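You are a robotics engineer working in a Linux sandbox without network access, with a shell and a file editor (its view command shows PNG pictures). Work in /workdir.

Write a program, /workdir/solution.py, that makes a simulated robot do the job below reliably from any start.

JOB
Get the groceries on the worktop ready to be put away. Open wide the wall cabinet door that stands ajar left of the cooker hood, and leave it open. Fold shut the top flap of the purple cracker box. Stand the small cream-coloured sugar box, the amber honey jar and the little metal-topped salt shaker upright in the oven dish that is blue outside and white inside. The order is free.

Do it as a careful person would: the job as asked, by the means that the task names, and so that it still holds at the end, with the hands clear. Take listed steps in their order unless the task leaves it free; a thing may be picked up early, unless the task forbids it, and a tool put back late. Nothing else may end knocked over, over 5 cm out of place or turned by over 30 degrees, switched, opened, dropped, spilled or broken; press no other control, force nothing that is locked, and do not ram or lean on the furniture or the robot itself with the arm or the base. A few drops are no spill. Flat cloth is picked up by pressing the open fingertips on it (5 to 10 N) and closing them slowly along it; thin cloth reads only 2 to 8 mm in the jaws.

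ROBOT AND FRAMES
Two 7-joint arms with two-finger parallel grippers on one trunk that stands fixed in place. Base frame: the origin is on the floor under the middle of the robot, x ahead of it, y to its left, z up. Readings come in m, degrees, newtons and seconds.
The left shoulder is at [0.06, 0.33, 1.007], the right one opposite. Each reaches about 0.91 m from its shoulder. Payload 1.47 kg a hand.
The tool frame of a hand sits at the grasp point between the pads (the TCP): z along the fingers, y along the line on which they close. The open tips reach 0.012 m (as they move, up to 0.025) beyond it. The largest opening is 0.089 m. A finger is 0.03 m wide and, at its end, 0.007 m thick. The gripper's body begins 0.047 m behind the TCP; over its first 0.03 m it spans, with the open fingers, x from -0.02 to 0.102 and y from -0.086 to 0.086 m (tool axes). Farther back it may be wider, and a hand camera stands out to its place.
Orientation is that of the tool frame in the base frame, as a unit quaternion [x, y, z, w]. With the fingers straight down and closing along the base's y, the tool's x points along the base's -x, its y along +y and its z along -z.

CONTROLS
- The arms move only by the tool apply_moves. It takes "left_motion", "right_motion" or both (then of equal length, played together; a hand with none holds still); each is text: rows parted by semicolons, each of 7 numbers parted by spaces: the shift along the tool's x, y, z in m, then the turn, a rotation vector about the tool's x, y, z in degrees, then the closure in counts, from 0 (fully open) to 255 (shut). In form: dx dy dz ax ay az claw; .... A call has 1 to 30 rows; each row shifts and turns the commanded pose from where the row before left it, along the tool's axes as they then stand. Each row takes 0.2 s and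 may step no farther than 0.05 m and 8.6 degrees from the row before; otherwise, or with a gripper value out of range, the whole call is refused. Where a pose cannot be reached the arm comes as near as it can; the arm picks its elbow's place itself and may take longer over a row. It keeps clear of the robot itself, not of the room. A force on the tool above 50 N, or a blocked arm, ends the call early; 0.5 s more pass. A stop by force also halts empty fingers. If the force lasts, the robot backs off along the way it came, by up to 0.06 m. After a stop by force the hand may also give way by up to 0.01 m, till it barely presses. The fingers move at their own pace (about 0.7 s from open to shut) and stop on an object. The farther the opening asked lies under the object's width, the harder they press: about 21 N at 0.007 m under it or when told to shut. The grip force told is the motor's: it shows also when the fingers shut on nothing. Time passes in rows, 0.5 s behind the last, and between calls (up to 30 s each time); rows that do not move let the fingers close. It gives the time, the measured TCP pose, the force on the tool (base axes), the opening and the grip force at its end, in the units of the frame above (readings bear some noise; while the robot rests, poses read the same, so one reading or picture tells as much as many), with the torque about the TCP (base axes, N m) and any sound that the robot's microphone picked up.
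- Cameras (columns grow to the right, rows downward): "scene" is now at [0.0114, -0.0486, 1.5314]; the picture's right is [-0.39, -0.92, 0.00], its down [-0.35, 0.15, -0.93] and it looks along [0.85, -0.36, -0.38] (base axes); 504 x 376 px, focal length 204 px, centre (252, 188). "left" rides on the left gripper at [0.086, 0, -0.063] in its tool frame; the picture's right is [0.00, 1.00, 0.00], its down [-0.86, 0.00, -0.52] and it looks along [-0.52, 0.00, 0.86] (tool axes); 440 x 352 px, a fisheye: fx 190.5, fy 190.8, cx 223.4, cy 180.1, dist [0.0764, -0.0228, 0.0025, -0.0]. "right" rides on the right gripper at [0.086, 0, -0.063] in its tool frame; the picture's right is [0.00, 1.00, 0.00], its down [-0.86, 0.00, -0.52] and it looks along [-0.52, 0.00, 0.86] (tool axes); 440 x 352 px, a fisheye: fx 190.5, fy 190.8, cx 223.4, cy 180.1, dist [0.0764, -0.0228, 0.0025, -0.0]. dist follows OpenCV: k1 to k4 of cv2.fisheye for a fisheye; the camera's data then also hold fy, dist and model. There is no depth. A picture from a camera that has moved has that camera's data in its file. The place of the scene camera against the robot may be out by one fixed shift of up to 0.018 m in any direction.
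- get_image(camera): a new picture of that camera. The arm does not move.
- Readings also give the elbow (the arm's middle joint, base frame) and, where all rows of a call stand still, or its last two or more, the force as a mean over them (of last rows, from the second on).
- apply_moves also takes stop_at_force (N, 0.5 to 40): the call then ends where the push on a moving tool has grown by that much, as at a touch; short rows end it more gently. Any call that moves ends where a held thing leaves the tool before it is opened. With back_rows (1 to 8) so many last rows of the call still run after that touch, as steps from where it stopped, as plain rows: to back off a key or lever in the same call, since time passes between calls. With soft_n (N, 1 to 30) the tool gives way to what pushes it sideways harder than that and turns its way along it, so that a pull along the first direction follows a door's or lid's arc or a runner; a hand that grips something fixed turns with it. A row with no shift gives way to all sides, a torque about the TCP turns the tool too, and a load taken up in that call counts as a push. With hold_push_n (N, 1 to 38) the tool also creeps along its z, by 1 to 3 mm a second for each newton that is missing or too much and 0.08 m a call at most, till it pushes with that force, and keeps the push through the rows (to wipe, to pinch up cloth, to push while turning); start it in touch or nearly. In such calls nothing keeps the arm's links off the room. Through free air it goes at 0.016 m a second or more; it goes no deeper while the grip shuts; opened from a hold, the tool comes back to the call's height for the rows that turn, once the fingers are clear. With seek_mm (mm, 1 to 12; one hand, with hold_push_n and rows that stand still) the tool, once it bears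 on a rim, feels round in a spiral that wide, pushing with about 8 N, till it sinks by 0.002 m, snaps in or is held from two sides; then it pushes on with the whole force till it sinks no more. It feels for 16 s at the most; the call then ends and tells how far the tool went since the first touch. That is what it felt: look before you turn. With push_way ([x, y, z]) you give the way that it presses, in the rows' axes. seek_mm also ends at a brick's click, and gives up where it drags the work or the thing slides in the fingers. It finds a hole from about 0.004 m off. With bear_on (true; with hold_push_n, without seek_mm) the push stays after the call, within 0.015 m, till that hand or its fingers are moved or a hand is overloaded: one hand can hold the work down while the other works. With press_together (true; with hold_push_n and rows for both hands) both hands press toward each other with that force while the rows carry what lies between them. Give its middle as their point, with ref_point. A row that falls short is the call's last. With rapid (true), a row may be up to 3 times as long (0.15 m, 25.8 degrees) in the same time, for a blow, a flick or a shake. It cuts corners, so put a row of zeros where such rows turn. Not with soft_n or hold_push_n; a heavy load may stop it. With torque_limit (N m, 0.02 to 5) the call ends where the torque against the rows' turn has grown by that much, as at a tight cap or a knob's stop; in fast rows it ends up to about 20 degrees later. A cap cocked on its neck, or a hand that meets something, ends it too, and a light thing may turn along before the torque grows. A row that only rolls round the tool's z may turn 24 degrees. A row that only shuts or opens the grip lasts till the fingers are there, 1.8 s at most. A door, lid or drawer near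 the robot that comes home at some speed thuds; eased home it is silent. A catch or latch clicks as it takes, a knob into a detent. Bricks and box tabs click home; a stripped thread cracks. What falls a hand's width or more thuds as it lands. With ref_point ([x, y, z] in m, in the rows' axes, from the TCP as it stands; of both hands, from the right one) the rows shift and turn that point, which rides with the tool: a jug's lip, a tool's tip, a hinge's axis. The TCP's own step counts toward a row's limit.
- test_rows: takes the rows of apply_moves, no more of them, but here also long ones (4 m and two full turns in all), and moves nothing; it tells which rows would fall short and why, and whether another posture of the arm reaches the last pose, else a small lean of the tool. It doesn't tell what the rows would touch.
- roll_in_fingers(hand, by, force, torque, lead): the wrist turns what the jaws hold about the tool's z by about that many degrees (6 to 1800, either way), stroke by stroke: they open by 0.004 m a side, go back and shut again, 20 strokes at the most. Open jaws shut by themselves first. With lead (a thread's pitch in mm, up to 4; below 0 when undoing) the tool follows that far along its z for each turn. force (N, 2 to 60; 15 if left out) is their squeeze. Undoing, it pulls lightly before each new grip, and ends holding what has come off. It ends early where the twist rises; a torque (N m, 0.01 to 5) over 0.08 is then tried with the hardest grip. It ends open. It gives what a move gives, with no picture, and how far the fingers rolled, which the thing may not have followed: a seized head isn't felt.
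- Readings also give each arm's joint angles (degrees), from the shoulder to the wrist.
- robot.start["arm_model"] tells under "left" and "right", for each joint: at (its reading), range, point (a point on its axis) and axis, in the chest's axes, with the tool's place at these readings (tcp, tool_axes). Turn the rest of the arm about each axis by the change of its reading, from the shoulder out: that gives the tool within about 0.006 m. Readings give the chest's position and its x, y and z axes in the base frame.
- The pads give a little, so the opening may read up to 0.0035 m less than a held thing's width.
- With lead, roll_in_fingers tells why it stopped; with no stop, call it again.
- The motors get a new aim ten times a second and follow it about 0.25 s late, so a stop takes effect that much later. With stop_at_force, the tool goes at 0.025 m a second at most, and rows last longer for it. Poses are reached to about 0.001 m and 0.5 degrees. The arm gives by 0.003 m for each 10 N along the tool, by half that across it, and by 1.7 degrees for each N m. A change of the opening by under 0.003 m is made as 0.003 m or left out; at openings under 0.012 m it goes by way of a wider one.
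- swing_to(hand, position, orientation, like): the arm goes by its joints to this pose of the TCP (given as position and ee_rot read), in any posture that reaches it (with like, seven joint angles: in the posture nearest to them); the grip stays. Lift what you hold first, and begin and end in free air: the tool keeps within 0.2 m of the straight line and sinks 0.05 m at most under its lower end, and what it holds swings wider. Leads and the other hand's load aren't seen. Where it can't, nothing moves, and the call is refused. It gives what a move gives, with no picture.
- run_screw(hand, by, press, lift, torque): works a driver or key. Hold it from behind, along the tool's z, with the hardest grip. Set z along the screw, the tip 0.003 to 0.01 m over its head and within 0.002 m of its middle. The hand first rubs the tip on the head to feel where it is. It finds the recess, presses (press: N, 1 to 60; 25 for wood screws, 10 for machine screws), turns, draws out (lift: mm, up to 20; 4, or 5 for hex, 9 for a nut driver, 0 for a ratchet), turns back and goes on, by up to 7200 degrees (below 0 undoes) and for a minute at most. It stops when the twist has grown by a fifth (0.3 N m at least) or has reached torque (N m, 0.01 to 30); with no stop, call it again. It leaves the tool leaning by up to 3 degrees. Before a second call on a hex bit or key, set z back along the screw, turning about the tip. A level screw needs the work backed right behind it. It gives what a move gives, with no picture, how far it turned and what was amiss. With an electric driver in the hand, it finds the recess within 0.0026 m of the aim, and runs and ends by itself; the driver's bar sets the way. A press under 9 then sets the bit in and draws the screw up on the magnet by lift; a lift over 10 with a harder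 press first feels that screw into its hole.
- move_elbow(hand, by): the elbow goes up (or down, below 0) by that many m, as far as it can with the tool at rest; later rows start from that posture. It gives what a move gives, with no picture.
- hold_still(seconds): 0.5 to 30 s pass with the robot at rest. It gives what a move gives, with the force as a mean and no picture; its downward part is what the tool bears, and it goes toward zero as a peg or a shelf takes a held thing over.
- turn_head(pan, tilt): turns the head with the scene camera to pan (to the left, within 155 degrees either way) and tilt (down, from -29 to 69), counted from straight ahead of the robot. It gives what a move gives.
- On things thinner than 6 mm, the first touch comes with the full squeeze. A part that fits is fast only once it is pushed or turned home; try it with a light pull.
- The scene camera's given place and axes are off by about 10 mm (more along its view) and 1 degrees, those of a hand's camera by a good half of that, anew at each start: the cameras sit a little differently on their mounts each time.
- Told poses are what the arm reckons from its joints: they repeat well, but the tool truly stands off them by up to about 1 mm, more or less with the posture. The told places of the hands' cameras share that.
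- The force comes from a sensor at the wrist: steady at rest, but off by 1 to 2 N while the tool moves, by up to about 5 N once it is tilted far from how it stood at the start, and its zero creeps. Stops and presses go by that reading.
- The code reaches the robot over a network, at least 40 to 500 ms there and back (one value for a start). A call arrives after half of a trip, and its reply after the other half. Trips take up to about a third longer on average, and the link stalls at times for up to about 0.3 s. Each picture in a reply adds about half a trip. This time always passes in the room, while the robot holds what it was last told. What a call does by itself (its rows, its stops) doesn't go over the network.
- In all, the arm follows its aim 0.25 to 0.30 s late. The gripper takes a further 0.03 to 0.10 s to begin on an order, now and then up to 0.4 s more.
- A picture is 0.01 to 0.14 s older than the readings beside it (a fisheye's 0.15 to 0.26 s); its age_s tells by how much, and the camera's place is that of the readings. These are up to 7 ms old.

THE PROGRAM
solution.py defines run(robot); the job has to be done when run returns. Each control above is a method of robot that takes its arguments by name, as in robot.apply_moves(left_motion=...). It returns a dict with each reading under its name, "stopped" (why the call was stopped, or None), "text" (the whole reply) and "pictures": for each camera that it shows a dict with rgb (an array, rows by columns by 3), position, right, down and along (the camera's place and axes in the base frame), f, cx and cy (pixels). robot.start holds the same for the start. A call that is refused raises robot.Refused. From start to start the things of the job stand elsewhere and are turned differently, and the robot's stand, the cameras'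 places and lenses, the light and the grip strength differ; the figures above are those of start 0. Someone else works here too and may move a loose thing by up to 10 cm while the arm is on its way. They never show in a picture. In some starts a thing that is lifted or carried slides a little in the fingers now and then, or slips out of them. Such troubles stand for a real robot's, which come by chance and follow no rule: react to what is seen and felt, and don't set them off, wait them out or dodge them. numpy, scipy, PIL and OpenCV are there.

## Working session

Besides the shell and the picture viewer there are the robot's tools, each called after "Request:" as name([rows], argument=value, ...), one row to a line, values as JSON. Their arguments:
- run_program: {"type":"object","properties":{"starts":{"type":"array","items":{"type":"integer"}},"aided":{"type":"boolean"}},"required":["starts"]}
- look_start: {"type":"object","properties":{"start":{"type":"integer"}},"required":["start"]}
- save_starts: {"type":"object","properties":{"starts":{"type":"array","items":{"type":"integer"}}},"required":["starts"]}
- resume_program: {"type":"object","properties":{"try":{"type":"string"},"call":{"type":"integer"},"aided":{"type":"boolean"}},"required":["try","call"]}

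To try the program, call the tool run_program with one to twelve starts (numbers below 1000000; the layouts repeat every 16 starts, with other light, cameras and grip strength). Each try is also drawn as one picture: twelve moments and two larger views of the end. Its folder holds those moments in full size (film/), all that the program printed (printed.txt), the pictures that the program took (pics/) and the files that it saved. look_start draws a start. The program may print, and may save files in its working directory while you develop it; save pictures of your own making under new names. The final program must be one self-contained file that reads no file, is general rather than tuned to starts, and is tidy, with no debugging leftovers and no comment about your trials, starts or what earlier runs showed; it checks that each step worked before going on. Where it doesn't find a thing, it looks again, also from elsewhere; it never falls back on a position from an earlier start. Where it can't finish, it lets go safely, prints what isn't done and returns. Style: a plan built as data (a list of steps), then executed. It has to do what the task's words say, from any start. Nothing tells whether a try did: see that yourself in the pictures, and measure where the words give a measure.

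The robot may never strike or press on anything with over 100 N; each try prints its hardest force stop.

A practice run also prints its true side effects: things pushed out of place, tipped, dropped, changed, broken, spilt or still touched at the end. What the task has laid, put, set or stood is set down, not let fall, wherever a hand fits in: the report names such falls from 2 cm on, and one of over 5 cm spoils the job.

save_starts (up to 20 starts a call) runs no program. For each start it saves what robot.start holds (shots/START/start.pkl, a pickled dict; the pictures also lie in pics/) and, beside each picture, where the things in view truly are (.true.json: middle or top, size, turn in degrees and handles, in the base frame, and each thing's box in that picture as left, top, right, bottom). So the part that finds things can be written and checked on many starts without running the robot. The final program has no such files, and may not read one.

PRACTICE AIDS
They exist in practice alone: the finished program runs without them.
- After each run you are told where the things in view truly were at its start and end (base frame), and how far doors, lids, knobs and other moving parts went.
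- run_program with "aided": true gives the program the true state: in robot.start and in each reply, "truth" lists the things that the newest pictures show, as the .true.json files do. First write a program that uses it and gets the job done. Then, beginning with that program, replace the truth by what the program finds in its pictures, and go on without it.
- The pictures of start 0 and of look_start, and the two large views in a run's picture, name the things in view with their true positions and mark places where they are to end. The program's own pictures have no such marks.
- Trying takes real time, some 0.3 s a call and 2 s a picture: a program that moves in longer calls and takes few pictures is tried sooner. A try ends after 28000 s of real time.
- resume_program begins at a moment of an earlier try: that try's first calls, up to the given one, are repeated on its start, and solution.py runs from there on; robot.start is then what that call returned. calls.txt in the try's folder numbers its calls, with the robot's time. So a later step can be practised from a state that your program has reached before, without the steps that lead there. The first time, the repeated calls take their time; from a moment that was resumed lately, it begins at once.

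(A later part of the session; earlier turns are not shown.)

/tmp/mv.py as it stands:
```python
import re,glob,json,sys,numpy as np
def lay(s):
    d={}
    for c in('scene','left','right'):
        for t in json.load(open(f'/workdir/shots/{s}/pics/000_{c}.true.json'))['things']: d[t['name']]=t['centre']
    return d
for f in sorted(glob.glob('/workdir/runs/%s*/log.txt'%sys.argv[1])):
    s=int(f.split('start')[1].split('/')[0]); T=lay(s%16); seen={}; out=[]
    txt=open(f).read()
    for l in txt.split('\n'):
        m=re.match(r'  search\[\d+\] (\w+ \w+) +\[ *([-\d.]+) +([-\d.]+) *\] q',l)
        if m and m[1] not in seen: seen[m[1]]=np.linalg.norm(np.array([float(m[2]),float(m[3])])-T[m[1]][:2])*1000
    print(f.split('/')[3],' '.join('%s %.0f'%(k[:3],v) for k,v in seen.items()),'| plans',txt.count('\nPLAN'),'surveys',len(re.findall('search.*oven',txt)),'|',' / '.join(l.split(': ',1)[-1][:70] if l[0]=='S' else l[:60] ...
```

Request:
run_program(starts=[116,117,118,119,120,121,122,123,124,125,126,127])

```text
start 116: the program ran to its end; ended at 412 s after 187 calls; force stops 0; side effects: none; picture: runs/019_start116/film.png
truly, at the start (base frame, m): middle wall cabinet right door middle [0.578, -0.589, 1.846], turned to 29.0 degrees (shut 0.0, open 100.0); cracker box flap middle [0.562, 0.19, 1.158], turned to 59.9 degrees (shut 0.0, open 190.0); sugar box middle [0.512, -0.422, 1.0], turned 147.0 degrees; oven dish middle [0.518, -0.07, 0.945], turned 5.0 degrees; honey jar middle [0.478, -0.273, 0.963], turned 24.0 degrees; salt shaker middle [0.743, -0.357, 0.959], turned -47.0 degrees; sugar box flap middle [0.514, -0.419, 1.085], turned to -0.0 degrees (shut 0.0, open 190.0); lid middle [0.478, -0.273, 1.007], turned 24.0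 degrees; cracker sleeve middle [0.55, 0.224, 1.019], turned -90.0 degrees; cracker box middle [0.55, 0.19, 1.02], turned -90.0 degrees; cracker sleeve middle [0.55, 0.156, 1.019], turned -70.0 degrees
truly, at the end (base frame, m): middle wall cabinet right door middle [0.478, -0.782, 1.846], turned to 100.0 degrees (shut 0.0, open 100.0); cracker box flap middle [0.545, 0.19, 1.125], turned to -0.0 degrees (shut 0.0, open 190.0); sugar box middle [0.476, -0.118, 1.006], turned -168.0 degrees; oven dish middle [0.518, -0.07, 0.945], turned 5.0 degrees; honey jar middle [0.585, -0.061, 0.969], turned 97.0 degrees; salt shaker middle [0.455, -0.044, 0.965], turned 20.0 degrees; sugar box flap middle [0.475, -0.114, 1.091], turned to -0.0 degrees (shut 0.0, open 190.0); lid middle [0.585, -0.061, 1.013], turned 97.0 degrees; cracker box middle [0.55, 0.19, 1.02], turned -90.0 degrees
truly, parts that move: middle wall cabinet right door turns from 0 (shut) to 100 (open) degrees: 29 at the start, 29 to 100 on the way, 100 at the end; cracker box flap turns from 0 (shut) to 190 (open) degrees: 59.9 at the start, -0 to 59.9 on the way, -0 at the end; sugar box flap turns from 0 (shut) to 190 (open) degrees: -0 at the start, -0 to 0.1 on the way, -0 at the end; front left burner knob turns from 0 (shut) to 160 (open) degrees: 0 at the start, 0 to 0 on the way, 0 at the end; toaster browning dial turns from 0 (shut) to 250 (open) degrees: 100 at the start, 100 to 100 on the way, 100 at the end; toaster lever slides from 0 (shut) to 76 (open) mm: -0 at the start, -0 to -0 on the way, -0 at the end; wide top drawer slides from 0 (shut) to 480 (open) mm: 0 at the start, 0 to 0 on the way, 0 at the end; middle wall cabinet left door turns from 0 (shut) to 94 (open) degrees: 0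 at the start, 0 to 0 on the way, 0 at the end

start 117: the program ran to its end; ended at 334 s after 188 calls; force stops 0; side effects: none; picture: runs/019_start117/film.png
truly, at the start (base frame, m): middle wall cabinet right door middle [0.528, -0.639, 1.846], turned to 29.0 degrees (shut 0.0, open 100.0); cracker box flap middle [0.512, 0.14, 1.158], turned to 59.9 degrees (shut 0.0, open 190.0); sugar box middle [0.373, -0.508, 1.0], turned -97.0 degrees; oven dish middle [0.56, -0.1, 0.945], turned 0.0 degrees; honey jar middle [0.503, -0.305, 0.963], turned 80.0 degrees; salt shaker middle [0.726, -0.34, 0.959], turned 114.0 degrees; sugar box flap middle [0.369, -0.507, 1.085], turned to -0.0 degrees (shut 0.0, open 190.0); lid middle [0.503, -0.305, 1.007], turned 80.0 degrees; cracker sleeve middle [0.5, 0.174, 1.019], turned -90.0 degrees; cracker box middle [0.5, 0.14, 1.02], turned -90.0 degrees; cracker sleeve middle [0.5, 0.106, 1.019], turned -70.0 degrees
truly, at the end (base frame, m): middle wall cabinet right door middle [0.428, -0.832, 1.846], turned to 100.0 degrees (shut 0.0, open 100.0); cracker box flap middle [0.495, 0.14, 1.125], turned to -0.0 degrees (shut 0.0, open 190.0); sugar box middle [0.518, -0.144, 1.006], turned 7.0 degrees; oven dish middle [0.56, -0.1, 0.945], turned 0.0 degrees; honey jar middle [0.626, -0.1, 0.969], turned 90.0 degrees; salt shaker middle [0.498, -0.069, 0.965], turned 130.0 degrees; sugar box flap middle [0.518, -0.148, 1.091], turned to -0.0 degrees (shut 0.0, open 190.0); lid middle [0.626, -0.1, 1.013], turned 90.0 degrees; cracker box middle [0.5, 0.14, 1.02], turned -90.0 degrees
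truly, parts that move: middle wall cabinet right door turns from 0 (shut) to 100 (open) degrees: 29 at the start, 29 to 100 on the way, 100 at the end; cracker box flap turns from 0 (shut) to 190 (open) degrees: 59.9 at the start, -0 to 59.9 on the way, -0 at the end; sugar box flap turns from 0 (shut) to 190 (open) degrees: -0 at the start, -0 to -0 on the way, -0 at the end; front left burner knob turns from 0 (shut) to 160 (open) degrees: 0 at the start, 0 to 0 on the way, 0 at the end; toaster browning dial turns from 0 (shut) to 250 (open) degrees: 100 at the start, 100 to 100 on the way, 100 at the end; toaster lever slides from 0 (shut) to 76 (open) mm: -0 at the start, -0 to -0 on the way, -0 at the end; wide top drawer slides from 0 (shut) to 480 (open) mm: 0 at the start, 0 to 0 on the way, 0 at the end; middle wall cabinet left door turns from 0 (shut) to 94 (open) degrees: 0 at the start, 0 to 0 on the way, 0 at the end

start 118: the program ran to its end; ended at 406 s after 191 calls; force stops 0; side effects: none; picture: runs/019_start118/film.png
truly, at the start (base frame, m): middle wall cabinet right door middle [0.528, -0.539, 1.846], turned to 29.0 degrees (shut 0.0, open 100.0); cracker box flap middle [0.512, 0.24, 1.158], turned to 59.9 degrees (shut 0.0, open 190.0); sugar box middle [0.52, -0.344, 1.0], turned 63.0 degrees; oven dish middle [0.511, -0.021, 0.945], turned -3.0 degrees; honey jar middle [0.486, -0.241, 0.963], turned 95.0 degrees; salt shaker middle [0.7, -0.265, 0.959], turned -112.0 degrees; sugar box flap middle [0.523, -0.346, 1.085], turned to -0.0 degrees (shut 0.0, open 190.0); cracker sleeve middle [0.5, 0.274, 1.019], turned -90.0 degrees; lid middle [0.486, -0.241, 1.007], turned 95.0 degrees; cracker box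 middle [0.5, 0.24, 1.02], turned -90.0 degrees; cracker sleeve middle [0.5, 0.206, 1.019], turned -70.0 degrees
truly, at the end (base frame, m): middle wall cabinet right door middle [0.428, -0.732, 1.846], turned to 100.0 degrees (shut 0.0, open 100.0); cracker box flap middle [0.495, 0.24, 1.125], turned to -0.0 degrees (shut 0.0, open 190.0); sugar box middle [0.558, -0.069, 1.006], turned -3.0 degrees; oven dish middle [0.511, -0.021, 0.945], turned -3.0 degrees; honey jar middle [0.451, -0.001, 0.969], turned 89.0 degrees; salt shaker middle [0.562, 0.007, 0.965], turned -34.0 degrees; sugar box flap middle [0.558, -0.073, 1.091], turned to -0.0 degrees (shut 0.0, open 190.0); lid middle [0.451, -0.001, 1.013], turned 89.0 degrees; cracker box middle [0.5, 0.24, 1.02], turned -90.0 degrees
truly, parts that move: middle wall cabinet right door turns from 0 (shut) to 100 (open) degrees: 29 at the start, 29 to 100 on the way, 100 at the end; cracker box flap turns from 0 (shut) to 190 (open) degrees: 59.9 at the start, -0 to 59.9 on the way, -0 at the end; sugar box flap turns from 0 (shut) to 190 (open) degrees: -0 at the start, -0 to -0 on the way, -0 at the end; front left burner knob turns from 0 (shut) to 160 (open) degrees: 0 at the start, 0 to 0 on the way, 0 at the end; back left burner knob turns from 0 (shut) to 160 (open) degrees: 0 at the start, 0 to 0 on the way, 0 at the end; toaster browning dial turns from 0 (shut) to 250 (open) degrees: 100 at the start, 100 to 100 on the way, 100 at the end; wide top drawer slides from 0 (shut) to 480 (open) mm: 0 at the start, 0 to 0 on the way, 0 at the end; middle wall cabinet left door turns from 0 (shut) to 94 (open) degrees: 0 at the start, 0 to 0 on the way, 0 at the end

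start 119: the program ran to its end; ended at 1231 s after 649 calls; force stops 0; side effects: none; picture: runs/019_start119/film.png
truly, at the start (base frame, m): middle wall cabinet right door middle [0.678, -0.489, 1.846], turned to 29.0 degrees (shut 0.0, open 100.0); cracker box flap middle [0.662, 0.29, 1.158], turned to 59.9 degrees (shut 0.0, open 190.0); sugar box middle [0.661, -0.401, 1.0], turned -22.0 degrees; oven dish middle [0.623, 0.062, 0.945], turned -2.0 degrees; honey jar middle [0.579, -0.199, 0.963], turned -88.0 degrees; salt shaker middle [0.909, -0.336, 0.959], turned 166.0 degrees; lid middle [0.579, -0.199, 1.007], turned -88.0 degrees; sugar box flap middle [0.66, -0.405, 1.085], turned to -0.0 degrees (shut 0.0, open 190.0); cracker sleeve middle [0.65, 0.324, 1.019], turned -90.0 degrees; cracker box middle [0.65, 0.29, 1.02], turned -90.0 degrees; cracker sleeve middle [0.65, 0.256, 1.019], turned -70.0 degrees
truly, at the end (base frame, m): middle wall cabinet right door middle [0.578, -0.682, 1.846], turned to 100.0 degrees (shut 0.0, open 100.0); cracker box flap middle [0.645, 0.29, 1.125], turned to -0.0 degrees (shut 0.0, open 190.0); sugar box middle [0.707, 0.047, 1.006], turned 75.0 degrees; oven dish middle [0.623, 0.062, 0.945], turned -2.0 degrees; honey jar middle [0.55, 0.066, 0.969], turned -44.0 degrees; salt shaker middle [0.628, 0.094, 0.965], turned -155.0 degrees; lid middle [0.55, 0.066, 1.013], turned -44.0 degrees; sugar box flap middle [0.711, 0.046, 1.091], turned to -0.0 degrees (shut 0.0, open 190.0); cracker box middle [0.65, 0.29, 1.02], turned -90.0 degrees
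truly, parts that move: middle wall cabinet right door turns from 0 (shut) to 100 (open) degrees: 29 at the start, 29 to 100 on the way, 100 at the end; cracker box flap turns from 0 (shut) to 190 (open) degrees: 59.9 at the start, -0 to 59.9 on the way, -0 at the end; sugar box flap turns from 0 (shut) to 190 (open) degrees: -0 at the start, -0 to -0 on the way, -0 at the end; front left burner knob turns from 0 (shut) to 160 (open) degrees: 0 at the start, 0 to 0 on the way, 0 at the end; back left burner knob turns from 0 (shut) to 160 (open) degrees: 0 at the start, 0 to 0 on the way, 0 at the end; wide top drawer slides from 0 (shut) to 480 (open) mm: 0 at the start, 0 to 0 on the way, 0 at the end; middle wall cabinet left door turns from 0 (shut) to 94 (open) degrees: 0 at the start, 0 to 0 on the way, 0 at the end

start 120: the program ran to its end; ended at 426 s after 229 calls; force stops 0; side effects: none; picture: runs/019_start120/film.png
truly, at the start (base frame, m): middle wall cabinet right door middle [0.628, -0.539, 1.846], turned to 29.0 degrees (shut 0.0, open 100.0); cracker box flap middle [0.612, 0.24, 1.158], turned to 59.9 degrees (shut 0.0, open 190.0); sugar box middle [0.704, -0.548, 1.0], turned 1.0 degrees; oven dish middle [0.66, 0.0, 0.945], turned 0.0 degrees; honey jar middle [0.589, -0.281, 0.963], turned 160.0 degrees; salt shaker middle [0.868, -0.296, 0.959], turned 76.0 degrees; lid middle [0.589, -0.281, 1.007], turned 160.0 degrees; cracker sleeve middle [0.6, 0.274, 1.019], turned -90.0 degrees; cracker box middle [0.6, 0.24, 1.02], turned -90.0 degrees; cracker sleeve middle [0.6, 0.206, 1.019], turned -70.0 degrees
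truly, at the end (base frame, m): middle wall cabinet right door middle [0.528, -0.732, 1.846], turned to 100.0 degrees (shut 0.0, open 100.0); cracker box flap middle [0.595, 0.24, 1.125], turned to -0.0 degrees (shut 0.0, open 190.0); sugar box middle [0.613, -0.045, 1.006], turned -3.0 degrees; oven dish middle [0.66, 0.0, 0.945], turned 0.0 degrees; honey jar middle [0.727, 0.003, 0.969], turned -173.0 degrees; salt shaker middle [0.615, 0.031, 0.965], turned 110.0 degrees; sugar box flap middle [0.613, -0.049, 1.091], turned to -0.0 degrees (shut 0.0, open 190.0); cracker box middle [0.6, 0.24, 1.02], turned -90.0 degrees
truly, parts that move: middle wall cabinet right door turns from 0 (shut) to 100 (open) degrees: 29 at the start, 29 to 100 on the way, 100 at the end; cracker box flap turns from 0 (shut) to 190 (open) degrees: 59.9 at the start, -0 to 59.9 on the way, -0 at the end; front left burner knob turns from 0 (shut) to 160 (open) degrees: 0 at the start, 0 to 0 on the way, 0 at the end; sugar box flap turns from 0 (shut) to 190 (open) degrees: -0 at the start, -0 to -0 on the way, -0 at the end; back left burner knob turns from 0 (shut) to 160 (open) degrees: 0 at the start, 0 to 0 on the way, 0 at the end; wide top drawer slides from 0 (shut) to 480 (open) mm: 0 at the start, 0 to 0 on the way, 0 at the end; middle wall cabinet left door turns from 0 (shut) to 94 (open) degrees: 0 at the start, 0 to 0 on the way, 0 at the end

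start 121: the program ran to its end; ended at 445 s after 220 calls; force stops 0; side effects: none; picture: runs/019_start121/film.png
truly, at the start (base frame, m): middle wall cabinet right door middle [0.578, -0.589, 1.846], turned to 29.0 degrees (shut 0.0, open 100.0); cracker box flap middle [0.562, 0.19, 1.158], turned to 59.9 degrees (shut 0.0, open 190.0); sugar box middle [0.537, -0.611, 1.0], turned 89.0 degrees; oven dish middle [0.733, -0.064, 0.945], turned -14.0 degrees; honey jar middle [0.52, -0.26, 0.963], turned -90.0 degrees; salt shaker middle [0.47, -0.35, 0.959], turned 112.0 degrees; lid middle [0.52, -0.26, 1.007], turned -90.0 degrees; cracker sleeve middle [0.55, 0.224, 1.019], turned -90.0 degrees; cracker box middle [0.55, 0.19, 1.02], turned -90.0 degrees; cracker sleeve middle [0.55, 0.156, 1.019], turned -70.0 degrees; sugar box flap middle [0.541, -0.611, 1.085], turned to -0.0 degrees (shut 0.0, open 190.0)
truly, at the end (base frame, m): middle wall cabinet right door middle [0.478, -0.782, 1.846], turned to 100.0 degrees (shut 0.0, open 100.0); cracker box flap middle [0.545, 0.19, 1.125], turned to -0.0 degrees (shut 0.0, open 190.0); sugar box middle [0.772, -0.116, 1.006], turned 167.0 degrees; oven dish middle [0.733, -0.064, 0.945], turned -14.0 degrees; honey jar middle [0.676, -0.049, 0.969], turned -110.0 degrees; salt shaker middle [0.774, -0.041, 0.965], turned 89.0 degrees; cracker box middle [0.55, 0.19, 1.02], turned -90.0 degrees; lid middle [0.676, -0.049, 1.013], turned -110.0 degrees; sugar box flap middle [0.773, -0.112, 1.091], turned to -0.0 degrees (shut 0.0, open 190.0)
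truly, parts that move: middle wall cabinet right door turns from 0 (shut) to 100 (open) degrees: 29 at the start, 29 to 100 on the way, 100 at the end; cracker box flap turns from 0 (shut) to 190 (open) degrees: 59.9 at the start, -0 to 59.9 on the way, -0 at the end; sugar box flap turns from 0 (shut) to 190 (open) degrees: -0 at the start, -0 to -0 on the way, -0 at the end; front left burner knob turns from 0 (shut) to 160 (open) degrees: 0 at the start, 0 to 0 on the way, 0 at the end; toaster browning dial turns from 0 (shut) to 250 (open) degrees: 100 at the start, 100 to 100 on the way, 100 at the end; toaster lever slides from 0 (shut) to 76 (open) mm: -0 at the start, -0 to -0 on the way, -0 at the end; wide top drawer slides from 0 (shut) to 480 (open) mm: 0 at the start, 0 to 0 on the way, 0 at the end; back left burner knob turns from 0 (shut) to 160 (open) degrees: 0 at the start, 0 to 0 on the way, 0 at the end

start 122: the program ran to its end; ended at 415 s after 189 calls; force stops 0; side effects: none; picture: runs/019_start122/film.png
truly, at the start (base frame, m): middle wall cabinet right door middle [0.528, -0.589, 1.846], turned to 29.0 degrees (shut 0.0, open 100.0); cracker box flap middle [0.512, 0.19, 1.158], turned to 59.9 degrees (shut 0.0, open 190.0); sugar box middle [0.403, -0.421, 1.0], turned 5.0 degrees; oven dish middle [0.56, -0.05, 0.945], turned 0.0 degrees; honey jar middle [0.507, -0.231, 0.963], turned -67.0 degrees; salt shaker middle [0.757, -0.209, 0.959], turned 161.0 degrees; sugar box flap middle [0.403, -0.425, 1.085], turned to -0.0 degrees (shut 0.0, open 190.0); cracker sleeve middle [0.5, 0.224, 1.019], turned -90.0 degrees; lid middle [0.507, -0.231, 1.007], turned -67.0 degrees; cracker box middle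 [0.5, 0.19, 1.02], turned -90.0 degrees; cracker sleeve middle [0.5, 0.156, 1.019], turned -70.0 degrees
truly, at the end (base frame, m): middle wall cabinet right door middle [0.428, -0.782, 1.846], turned to 100.0 degrees (shut 0.0, open 100.0); cracker box flap middle [0.495, 0.19, 1.125], turned to -0.0 degrees (shut 0.0, open 190.0); sugar box middle [0.513, -0.092, 1.006], turned -3.0 degrees; oven dish middle [0.56, -0.05, 0.945], turned 0.0 degrees; honey jar middle [0.625, -0.047, 0.969], turned -114.0 degrees; salt shaker middle [0.528, -0.018, 0.965], turned -135.0 degrees; sugar box flap middle [0.513, -0.096, 1.091], turned to -0.0 degrees (shut 0.0, open 190.0); lid middle [0.625, -0.047, 1.013], turned -114.0 degrees; cracker box middle [0.5, 0.19, 1.02], turned -90.0 degrees
truly, parts that move: middle wall cabinet right door turns from 0 (shut) to 100 (open) degrees: 29 at the start, 29 to 100 on the way, 100 at the end; cracker box flap turns from 0 (shut) to 190 (open) degrees: 59.9 at the start, -0 to 59.9 on the way, -0 at the end; sugar box flap turns from 0 (shut) to 190 (open) degrees: -0 at the start, -0 to -0 on the way, -0 at the end; front left burner knob turns from 0 (shut) to 160 (open) degrees: 0 at the start, 0 to 0 on the way, 0 at the end; toaster browning dial turns from 0 (shut) to 250 (open) degrees: 100 at the start, 100 to 100 on the way, 100 at the end; toaster lever slides from 0 (shut) to 76 (open) mm: -0 at the start, -0 to -0 on the way, -0 at the end; wide top drawer slides from 0 (shut) to 480 (open) mm: 0 at the start, 0 to 0 on the way, 0 at the end; middle wall cabinet left door turns from 0 (shut) to 94 (open) degrees: 0 at the start, 0 to 0 on the way, 0 at the end

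start 123: the program ran to its end; ended at 565 s after 275 calls; force stops 0; side effects: spilled 7 ml or g; something was spilt; picture: runs/019_start123/film.png
truly, at the start (base frame, m): middle wall cabinet right door middle [0.578, -0.489, 1.846], turned to 29.0 degrees (shut 0.0, open 100.0); cracker box flap middle [0.562, 0.29, 1.158], turned to 59.9 degrees (shut 0.0, open 190.0); sugar box middle [0.688, -0.438, 1.0], turned 124.0 degrees; oven dish middle [0.805, 0.069, 0.945], turned -149.0 degrees; honey jar middle [0.463, -0.223, 0.963], turned 51.0 degrees; salt shaker middle [0.766, -0.341, 0.959], turned 64.0 degrees; lid middle [0.463, -0.223, 1.007], turned 51.0 degrees; cracker sleeve middle [0.55, 0.324, 1.019], turned -90.0 degrees; cracker box middle [0.55, 0.29, 1.02], turned -90.0 degrees; cracker sleeve middle [0.55, 0.256, 1.019], turned -70.0 degrees; sugar box flap middle [0.691, -0.436, 1.085], turned to -0.0 degrees (shut 0.0, open 190.0)
truly, at the end (base frame, m): middle wall cabinet right door middle [0.478, -0.682, 1.846], turned to 100.0 degrees (shut 0.0, open 100.0); cracker box flap middle [0.545, 0.29, 1.125], turned to -0.0 degrees (shut 0.0, open 190.0); sugar box middle [0.752, 0.086, 1.006], turned -150.0 degrees; oven dish middle [0.805, 0.069, 0.945], turned -149.0 degrees; honey jar middle [0.832, 0.066, 0.969], turned 78.0 degrees; salt shaker middle [0.749, 0.018, 0.965], turned 151.0 degrees; cracker box middle [0.55, 0.29, 1.02], turned -90.0 degrees
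truly, parts that move: middle wall cabinet right door turns from 0 (shut) to 100 (open) degrees: 29 at the start, 29 to 100 on the way, 100 at the end; cracker box flap turns from 0 (shut) to 190 (open) degrees: 59.9 at the start, -0 to 59.9 on the way, -0 at the end; sugar box flap turns from 0 (shut) to 190 (open) degrees: -0 at the start, -0 to 35.8 on the way, -0 at the end; front left burner knob turns from 0 (shut) to 160 (open) degrees: 0 at the start, 0 to 0 on the way, 0 at the end; back left burner knob turns from 0 (shut) to 160 (open) degrees: 0 at the start, 0 to 0 on the way, 0 at the end; wide top drawer slides from 0 (shut) to 480 (open) mm: 0 at the start, 0 to 0 on the way, 0 at the end; middle wall cabinet left door turns from 0 (shut) to 94 (open) degrees: 0 at the start, 0 to 0 on the way, 0 at the end

start 124: the program ran to its end; ended at 344 s after 192 calls; force stops 0; side effects: none; picture: runs/019_start124/film.png
truly, at the start (base frame, m): middle wall cabinet right door middle [0.628, -0.639, 1.846], turned to 29.0 degrees (shut 0.0, open 100.0); cracker box flap middle [0.612, 0.14, 1.158], turned to 59.9 degrees (shut 0.0, open 190.0); sugar box middle [0.648, -0.689, 1.0], turned -48.0 degrees; oven dish middle [0.754, -0.096, 0.945], turned -178.0 degrees; honey jar middle [0.546, -0.34, 0.963], turned -153.0 degrees; salt shaker middle [0.66, -0.433, 0.959], turned 141.0 degrees; lid middle [0.546, -0.34, 1.007], turned -153.0 degrees; cracker sleeve middle [0.6, 0.174, 1.019], turned -90.0 degrees; cracker box middle [0.6, 0.14, 1.02], turned -90.0 degrees; cracker sleeve middle [0.6, 0.106, 1.019], turned -70.0 degrees
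truly, at the end (base frame, m): middle wall cabinet right door middle [0.528, -0.832, 1.846], turned to 100.0 degrees (shut 0.0, open 100.0); cracker box flap middle [0.595, 0.14, 1.125], turned to -0.0 degrees (shut 0.0, open 190.0); sugar box middle [0.713, -0.142, 1.006], turned 1.0 degrees; oven dish middle [0.754, -0.096, 0.945], turned -178.0 degrees; honey jar middle [0.819, -0.091, 0.969], turned -151.0 degrees; salt shaker middle [0.707, -0.066, 0.965], turned -168.0 degrees; sugar box flap middle [0.713, -0.146, 1.091], turned to -0.0 degrees (shut 0.0, open 190.0); cracker box middle [0.6, 0.14, 1.02], turned -90.0 degrees
truly, parts that move: middle wall cabinet right door turns from 0 (shut) to 100 (open) degrees: 29 at the start, 29 to 100 on the way, 100 at the end; cracker box flap turns from 0 (shut) to 190 (open) degrees: 59.9 at the start, -0 to 59.9 on the way, -0 at the end; sugar box flap turns from 0 (shut) to 190 (open) degrees: -0 at the start, -0 to -0 on the way, -0 at the end; front left burner knob turns from 0 (shut) to 160 (open) degrees: 0 at the start, 0 to 0 on the way, 0 at the end; toaster browning dial turns from 0 (shut) to 250 (open) degrees: 100 at the start, 100 to 100 on the way, 100 at the end; wide top drawer slides from 0 (shut) to 480 (open) mm: 0 at the start, 0 to 0 on the way, 0 at the end; back left burner knob turns from 0 (shut) to 160 (open) degrees: 0 at the start, 0 to 0 on the way, 0 at the end; middle wall cabinet left door turns from 0 (shut) to 94 (open) degrees: 0 at the start, 0 to 0 on the way, 0 at the end

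start 125: the program ran to its end; ended at 378 s after 192 calls; force stops 0; side effects: none; picture: runs/019_start125/film.png
truly, at the start (base frame, m): middle wall cabinet right door middle [0.628, -0.539, 1.846], turned to 29.0 degrees (shut 0.0, open 100.0); cracker box flap middle [0.612, 0.24, 1.158], turned to 59.9 degrees (shut 0.0, open 190.0); sugar box middle [0.708, -0.216, 1.0], turned -167.0 degrees; oven dish middle [0.673, -0.042, 0.945], turned -177.0 degrees; honey jar middle [0.574, -0.226, 0.963], turned -166.0 degrees; salt shaker middle [0.664, -0.374, 0.959], turned -108.0 degrees; lid middle [0.574, -0.226, 1.007], turned -166.0 degrees; cracker sleeve middle [0.6, 0.274, 1.019], turned -90.0 degrees; cracker box middle [0.6, 0.24, 1.02], turned -90.0 degrees; cracker sleeve middle [0.6, 0.206, 1.019], turned -70.0 degrees; sugar box flap middle [0.707, -0.212, 1.085], turned to -0.0 degrees (shut 0.0, open 190.0)
truly, at the end (base frame, m): middle wall cabinet right door middle [0.528, -0.732, 1.846], turned to 100.0 degrees (shut 0.0, open 100.0); cracker box flap middle [0.595, 0.24, 1.125], turned to -0.0 degrees (shut 0.0, open 190.0); sugar box middle [0.725, -0.081, 1.006], turned -174.0 degrees; oven dish middle [0.673, -0.042, 0.945], turned -177.0 degrees; honey jar middle [0.61, -0.045, 0.969], turned 147.0 degrees; salt shaker middle [0.721, -0.003, 0.965], turned -82.0 degrees; lid middle [0.61, -0.045, 1.013], turned 147.0 degrees; sugar box flap middle [0.725, -0.077, 1.091], turned to -0.0 degrees (shut 0.0, open 190.0); cracker box middle [0.6, 0.24, 1.02], turned -90.0 degrees
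truly, parts that move: middle wall cabinet right door turns from 0 (shut) to 100 (open) degrees: 29 at the start, 29 to 100 on the way, 100 at the end; cracker box flap turns from 0 (shut) to 190 (open) degrees: 59.9 at the start, -0 to 59.9 on the way, -0 at the end; sugar box flap turns from 0 (shut) to 190 (open) degrees: -0 at the start, -0 to 0.3 on the way, -0 at the end; front left burner knob turns from 0 (shut) to 160 (open) degrees: 0 at the start, 0 to 0 on the way, 0 at the end; back left burner knob turns from 0 (shut) to 160 (open) degrees: 0 at the start, 0 to 0 on the way, 0 at the end; wide top drawer slides from 0 (shut) to 480 (open) mm: 0 at the start, 0 to 0 on the way, 0 at the end; middle wall cabinet left door turns from 0 (shut) to 94 (open) degrees: 0 at the start, 0 to 0 on the way, 0 at the end

start 126: the program ran to its end; ended at 383 s after 189 calls; force stops 0; side effects: none; picture: runs/019_start126/film.png
truly, at the start (base frame, m): middle wall cabinet right door middle [0.478, -0.689, 1.846], turned to 29.0 degrees (shut 0.0, open 100.0); cracker box flap middle [0.462, 0.09, 1.158], turned to 59.9 degrees (shut 0.0, open 190.0); sugar box middle [0.343, -0.539, 1.0], turned 158.0 degrees; oven dish middle [0.665, -0.145, 0.945], turned 169.0 degrees; honey jar middle [0.375, -0.37, 0.963], turned -57.0 degrees; salt shaker middle [0.794, -0.329, 0.959], turned -46.0 degrees; lid middle [0.375, -0.37, 1.007], turned -57.0 degrees; sugar box flap middle [0.344, -0.535, 1.085], turned to -0.0 degrees (shut 0.0, open 190.0); cracker sleeve middle [0.45, 0.124, 1.019], turned -90.0 degrees; cracker box middle [0.45, 0.09, 1.02], turned -90.0 degrees; cracker sleeve middle [0.45, 0.056, 1.019], turned -70.0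 degrees; toaster browning dial middle [0.577, 0.56, 0.953], turned to 100.0 degrees (shut 0.0, open 250.0)
truly, at the end (base frame, m): middle wall cabinet right door middle [0.378, -0.882, 1.846], turned to 100.0 degrees (shut 0.0, open 100.0); cracker box flap middle [0.445, 0.09, 1.125], turned to -0.0 degrees (shut 0.0, open 190.0); sugar box middle [0.609, -0.178, 1.006], turned 166.0 degrees; oven dish middle [0.665, -0.145, 0.945], turned 169.0 degrees; honey jar middle [0.731, -0.156, 0.969], turned -28.0 degrees; salt shaker middle [0.627, -0.105, 0.965], turned 36.0 degrees; sugar box flap middle [0.61, -0.174, 1.091], turned to -0.0 degrees (shut 0.0, open 190.0); cracker box middle [0.45, 0.09, 1.02], turned -90.0 degrees
truly, parts that move: middle wall cabinet right door turns from 0 (shut) to 100 (open) degrees: 29 at the start, 29 to 100 on the way, 100 at the end; cracker box flap turns from 0 (shut) to 190 (open) degrees: 59.9 at the start, -0 to 59.9 on the way, -0 at the end; sugar box flap turns from 0 (shut) to 190 (open) degrees: -0 at the start, -0 to -0 on the way, -0 at the end; toaster browning dial turns from 0 (shut) to 250 (open) degrees: 100 at the start, 100 to 100 on the way, 100 at the end; toaster lever slides from 0 (shut) to 76 (open) mm: -0 at the start, -0 to -0 on the way, -0 at the end; wide top drawer slides from 0 (shut) to 480 (open) mm: 0 at the start, 0 to 0 on the way, 0 at the end; front left burner knob turns from 0 (shut) to 160 (open) degrees: 0 at the start, 0 to 0 on the way, 0 at the end; middle wall cabinet left door turns from 0 (shut) to 94 (open) degrees: 0 at the start, 0 to 0 on the way, 0 at the end

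start 127: the program ran to its end; ended at 404 s after 192 calls; force stops 0; side effects: none; picture: runs/019_start127/film.png
truly, at the start (base frame, m): middle wall cabinet right door middle [0.578, -0.589, 1.846], turned to 29.0 degrees (shut 0.0, open 100.0); cracker box flap middle [0.562, 0.19, 1.158], turned to 59.9 degrees (shut 0.0, open 190.0); sugar box middle [0.704, -0.321, 1.0], turned 173.0 degrees; oven dish middle [0.668, -0.065, 0.945], turned -172.0 degrees; honey jar middle [0.543, -0.271, 0.963], turned -150.0 degrees; salt shaker middle [0.715, -0.49, 0.959], turned 125.0 degrees; lid middle [0.543, -0.271, 1.007], turned -150.0 degrees; cracker sleeve middle [0.55, 0.224, 1.019], turned -90.0 degrees; cracker box middle [0.55, 0.19, 1.02], turned -90.0 degrees; cracker sleeve middle [0.55, 0.156, 1.019], turned -70.0 degrees; sugar box flap middle [0.704, -0.317, 1.085], turned to -0.0 degrees (shut 0.0, open 190.0)
truly, at the end (base frame, m): middle wall cabinet right door middle [0.478, -0.782, 1.846], turned to 100.0 degrees (shut 0.0, open 100.0); cracker box flap middle [0.545, 0.19, 1.125], turned to -0.0 degrees (shut 0.0, open 190.0); sugar box middle [0.628, -0.114, 1.006], turned -173.0 degrees; oven dish middle [0.668, -0.065, 0.945], turned -172.0 degrees; honey jar middle [0.735, -0.057, 0.969], turned 172.0 degrees; salt shaker middle [0.619, -0.039, 0.965], turned 167.0 degrees; sugar box flap middle [0.627, -0.11, 1.091], turned to -0.0 degrees (shut 0.0, open 190.0); cracker box middle [0.55, 0.19, 1.02], turned -90.0 degrees
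truly, parts that move: middle wall cabinet right door turns from 0 (shut) to 100 (open) degrees: 29 at the start, 29 to 100 on the way, 100 at the end; cracker box flap turns from 0 (shut) to 190 (open) degrees: 59.9 at the start, -0 to 59.9 on the way, -0 at the end; sugar box flap turns from 0 (shut) to 190 (open) degrees: -0 at the start, -0 to 0.1 on the way, -0 at the end; front left burner knob turns from 0 (shut) to 160 (open) degrees: 0 at the start, 0 to 0 on the way, 0 at the end; toaster browning dial turns from 0 (shut) to 250 (open) degrees: 100 at the start, 100 to 100 on the way, 100 at the end; toaster lever slides from 0 (shut) to 76 (open) mm: -0 at the start, -0 to -0 on the way, -0 at the end; wide top drawer slides from 0 (shut) to 480 (open) mm: 0 at the start, 0 to 0 on the way, 0 at the end; middle wall cabinet left door turns from 0 (shut) to 94 (open) degrees: 0 at the start, 0 to 0 on the way, 0 at the end
```

```bash
cd /workdir; python3 /tmp/mv.py 019; grep -v "search\[.*LYING\|assess\[" runs/019_start123/log.txt | cut -c1-170 | sed -n 8,200p
```

```text
019_start116 ove 2 cra 0 sug 0 hon 1 sal 2 | plans 3 surveys 2 | 
019_start117 ove 2 cra 0 sug 1 hon 1 sal 2 | plans 3 surveys 2 | 
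019_start118 ove 1 cra 4 sug 2 hon 2 sal 2 | plans 3 surveys 2 | 
019_start119 ove 3 cra 3 sug 2 hon 1 sal 2 | plans 40 surveys 12 | the right arm was stopped: stopped in row 7 (right hand): the held thi / the honey jar does not stay in one place. / the honey jar does not stay in one place. / the honey jar does not stay in one place. / the honey jar does not stay in one place. / the honey jar does not stay in one place. / the honey jar does not stay in one place. / the honey jar does not stay in one place. / the honey jar does not stay in one place.
019_start120 ove 2 cra 4 sug 1 hon 0 sal 3 | plans 4 surveys 3 | 
019_start121 ove 3 cra 1 sug 2 hon 2 sal 1 | plans 4 surveys 3 | 
019_start122 ove 3 cra 0 sug 3 hon 3 sal 4 | plans 3 surveys 2 | 
019_start123 ove 4 cra 1 sug 4 hon 1 sal 4 | plans 5 surveys 4 | something is in the way of the sugar box.
019_start124 ove 2 cra 2 sug 1 hon 1 sal 1 | plans 3 surveys 2 | 
019_start125 ove 1 cra 2 sug 2 hon 2 sal 4 | plans 3 surveys 2 | 
019_start126 ove 3 cra 1 sug 2 hon 2 sal 2 | plans 3 surveys 2 | 
019_start127 ove 2 cra 2 sug 2 hon 1 sal 3 | plans 3 surveys 2 | 
  search[6] honey jar   [ 0.463 -0.222] q0.76 s4.0 x1.753 
  search[6] salt shaker [ 0.762 -0.339] q0.89 s3.1 x0.864 
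  door[8] 26.5 0.52 true None
  locate[10] cracker box [0.549 0.292] q0.58 s1.6 x2.178 
    103s apply_moves stopped in row 10 (left hand): the force on the tool changed by as much as was asked; the  ['heard: thud']
  search[13] cracker box [0.544 0.295] q0.46 s2.9 x1.933 
  flap 0 true None
PLAN 125s honey jar cost 0.12 tilt 55 heading -0 -> 27
  locate[14] honey jar   [ 0.463 -0.223] q0.68 s1.0 x2.367 
  locate[14] oven dish   [0.809 0.072] q0.93 s1.0 x0.699 
  locate[14] sugar box   [ 0.718 -0.452] q0.87 s0.8 x0.674 
  locate[14] salt shaker [ 0.763 -0.339] q0.85 s1.0 x0.537 
  locate[15] honey jar   [ 0.462 -0.222] q0.70 s1.0 x3.734 
    grip 0.0000 -> 0.0687 28 N
    grip 0.0607 -> 0.0687 27 N
  locate[16] oven dish   [0.806 0.07 ] q0.94 s0.2 x1.701 
    164s apply_moves stopped in row 7 (right hand): the force on the tool changed by as much as was asked; the  []
PLAN 180s salt shaker cost 0.10 tilt 35 heading -60 -> 27
  locate[19] salt shaker [ 0.765 -0.34 ] q0.85 s1.0 x1.098 
  locate[19] sugar box   [ 0.694 -0.464] q0.68 s0.8 x1.810 
  search[27] oven dish   [0.809 0.07 ] q0.93 s3.6 x2.424 
  search[27] cracker box [0.55  0.293] q0.90 s2.9 x2.865 
  flap 0 true None
  search[27] sugar box   [ 0.69  -0.441] q0.95 s4.8 x2.630 
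  search[27] salt shaker [ 0.764 -0.338] q0.91 s4.1 x1.233 
PLAN 240s salt shaker cost 0.09 tilt 35 heading -60 -> 27
  locate[28] salt shaker [ 0.766 -0.34 ] q0.84 s1.0 x1.079 
  locate[29] salt shaker [ 0.764 -0.34 ] q0.73 s1.0 x1.673 
    grip 0.0000 -> 0.0389 28 N
    grip 0.0309 -> 0.0389 28 N
  locate[30] oven dish   [0.808 0.069] q0.96 s0.6 x4.813 
    277s apply_moves stopped in row 7 (right hand): the force on the tool changed by as much as was asked; the  []
PLAN 292s sugar box cost 0.15 tilt 40 heading -57 -> 31
  locate[33] sugar box   [ 0.687 -0.437] q0.97 s1.0 x1.654 
  locate[34] sugar box   [ 0.687 -0.437] q0.96 s1.0 x2.908 
    grip 0.0000 -> 0.0383 28 N
    grip 0.0303 -> 0.0383 28 N
  locate[35] oven dish   [0.81 0.07] q0.94 s0.4 x1.621 
    324s apply_moves stopped in row 7 (right hand): the force on the tool changed by as much as was asked; the  []
Setback in trying to stand the sugar box in the oven dish: something is in the way of the sugar box.
    340s apply_moves stopped in row 8 (right hand): the force on the tool changed by as much as was asked; the  []
    341s apply_moves stopped in row 2 (right hand): the force on the tool changed by as much as was asked; the  []
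  search[43] oven dish   [0.809 0.07 ] q0.92 s3.1 x2.129 
  search[43] cracker box [0.551 0.292] q0.90 s2.9 x2.872 
  flap 0 true None
  search[43] sugar box   [ 0.689 -0.44 ] q0.93 s5.0 x2.689 
PLAN 397s sugar box cost 0.15 tilt 40 heading -59 -> 31
  locate[44] sugar box   [ 0.686 -0.436] q0.97 s1.0 x1.675 
  locate[45] sugar box   [ 0.685 -0.435] q0.97 s1.0 x2.922 
    grip 0.0000 -> 0.0377 27 N
    grip 0.0297 -> 0.0377 26 N
  locate[46] oven dish   [0.808 0.068] q0.95 s0.4 x1.629 
    432s apply_moves stopped in row 8 (right hand): the force on the tool changed by as much as was asked; the  []
    446s apply_moves stopped in row 21 (right hand): the force on the tool changed by as much as was asked; the ['heard: thud']
  door[50] 29.0 0.51 true None
    507s apply_moves stopped in row 15 (right hand): the force on the tool changed by as much as was asked; the []
  door[52] 100.0 0.40 true None
  search[60] oven dish   [0.808 0.07 ] q0.89 s2.0 x1.319 
  search[60] cracker box [0.551 0.292] q0.90 s2.9 x2.855 
  flap 0 true None
Done: fold the cracker box's flap shut
Done: stand the honey jar in the oven dish
Done: stand the salt shaker in the oven dish
Done: stand the sugar box in the oven dish
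Done: open the cabinet door wide
END sim 564s cpu 71s
```

View /workdir/runs/019_start123/film.png

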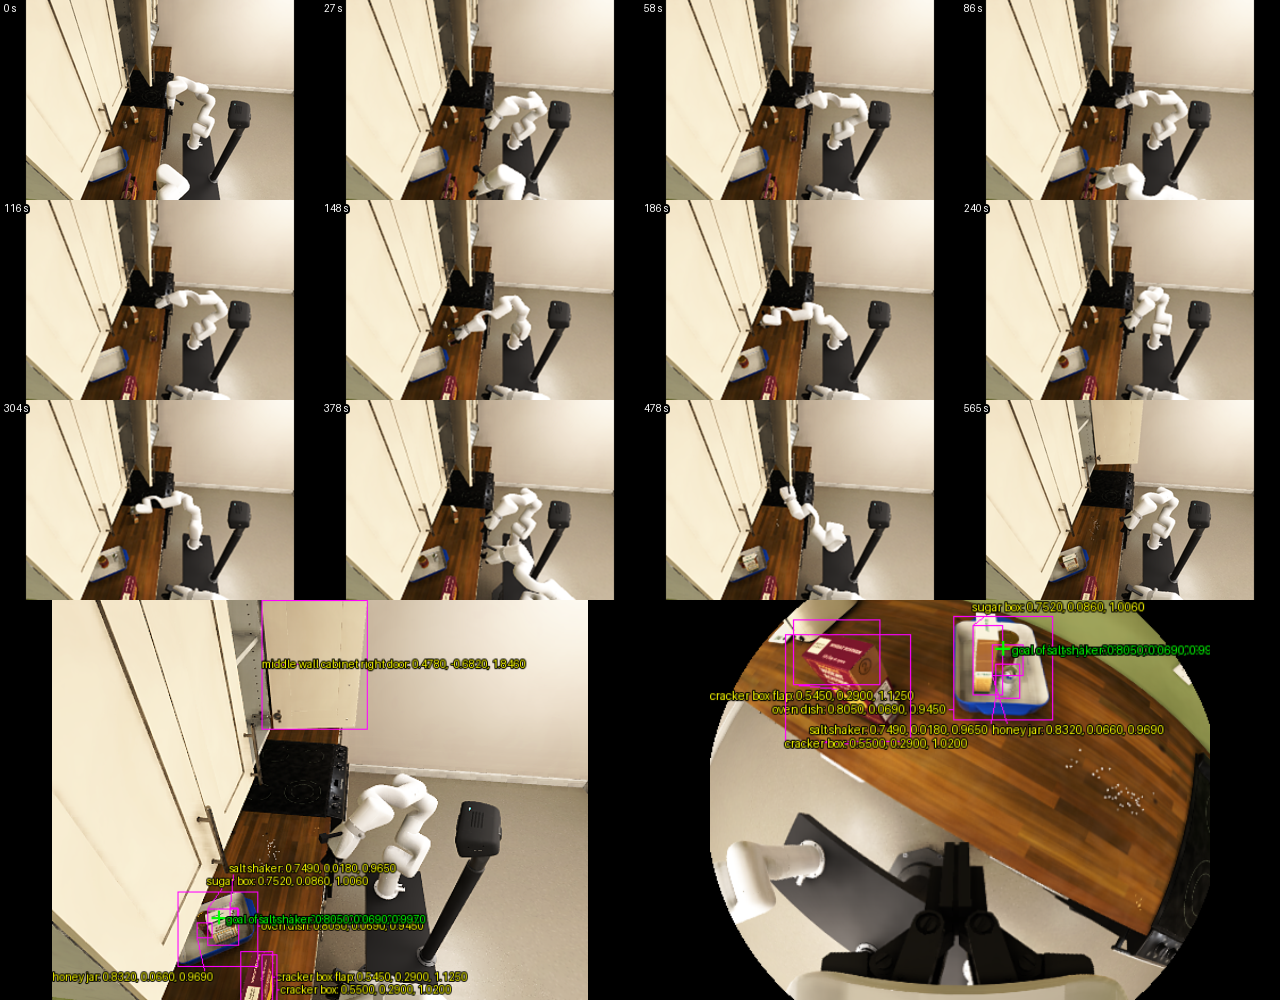

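```bash
cd /workdir; cat /tmp/show.py; python3 /tmp/show.py 019_start123 4 1 33 34 35 36 38 39 44 45 46 47 48 49; grep -n "" runs/019_start123/calls.txt | sed -n 130,175p | cut -c1-220
```

```text
exec(open('/workdir/dev/vis.py').read())
f=glob.glob(f'/workdir/runs/{sys.argv[1]}/record.pkl')[0]
R=pickle.load(open(f,'rb')); idx=[int(a) for a in sys.argv[4:]]
mont([Image.fromarray(np.uint8(R[i]['pic']['rgb'])) for i in idx],'/workdir/dev/m1.png',int(sys.argv[2]),float(sys.argv[3]),[f"{i} {R[i]['tag']}" for i in idx])
130:130 266.2 s apply_moves
131:131 267.4 s hold_still
132:132 267.7 s get_image
133:133 270.4 s apply_moves
134:134 275.1 s apply_moves
135:135 277.3 s apply_moves
136:136 278.7 s apply_moves
137:137 281.1 s apply_moves
138:138 282.3 s hold_still
139:139 282.6 s get_image
140:140 286.2 s apply_moves
141:141 287.5 s move_elbow
142:142 288.7 s hold_still
143:143 289.0 s get_image
144:144 290.4 s apply_moves
145:145 291.7 s apply_moves
146:146 295.9 s apply_moves
147:147 297.2 s hold_still
148:148 297.4 s get_image
149:149 299.4 s apply_moves
150:150 300.6 s hold_still
151:151 301.0 s get_image
152:152 304.5 s apply_moves
153:153 306.1 s apply_moves
154:154 307.1 s apply_moves
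155:155 308.5 s apply_moves
156:156 315.0 s apply_moves
157:157 319.4 s apply_moves
158:158 320.6 s hold_still
159:159 320.8 s get_image
160:160 323.9 s apply_moves
161:161 325.7 s hold_still
162:162 327.1 s apply_moves
163:163 333.1 s apply_moves
164:164 337.1 s apply_moves
165:165 339.8 s apply_moves
166:166 341.1 s apply_moves
167:167 342.4 s apply_moves
168:168 345.0 s apply_moves
169:169 346.6 s apply_moves
170:170 350.0 s apply_moves
171:171 351.3 s hold_still
172:172 351.5 s get_image
173:173 354.7 s apply_moves
174:174 356.1 s hold_still
175:175 356.4 s get_image
```

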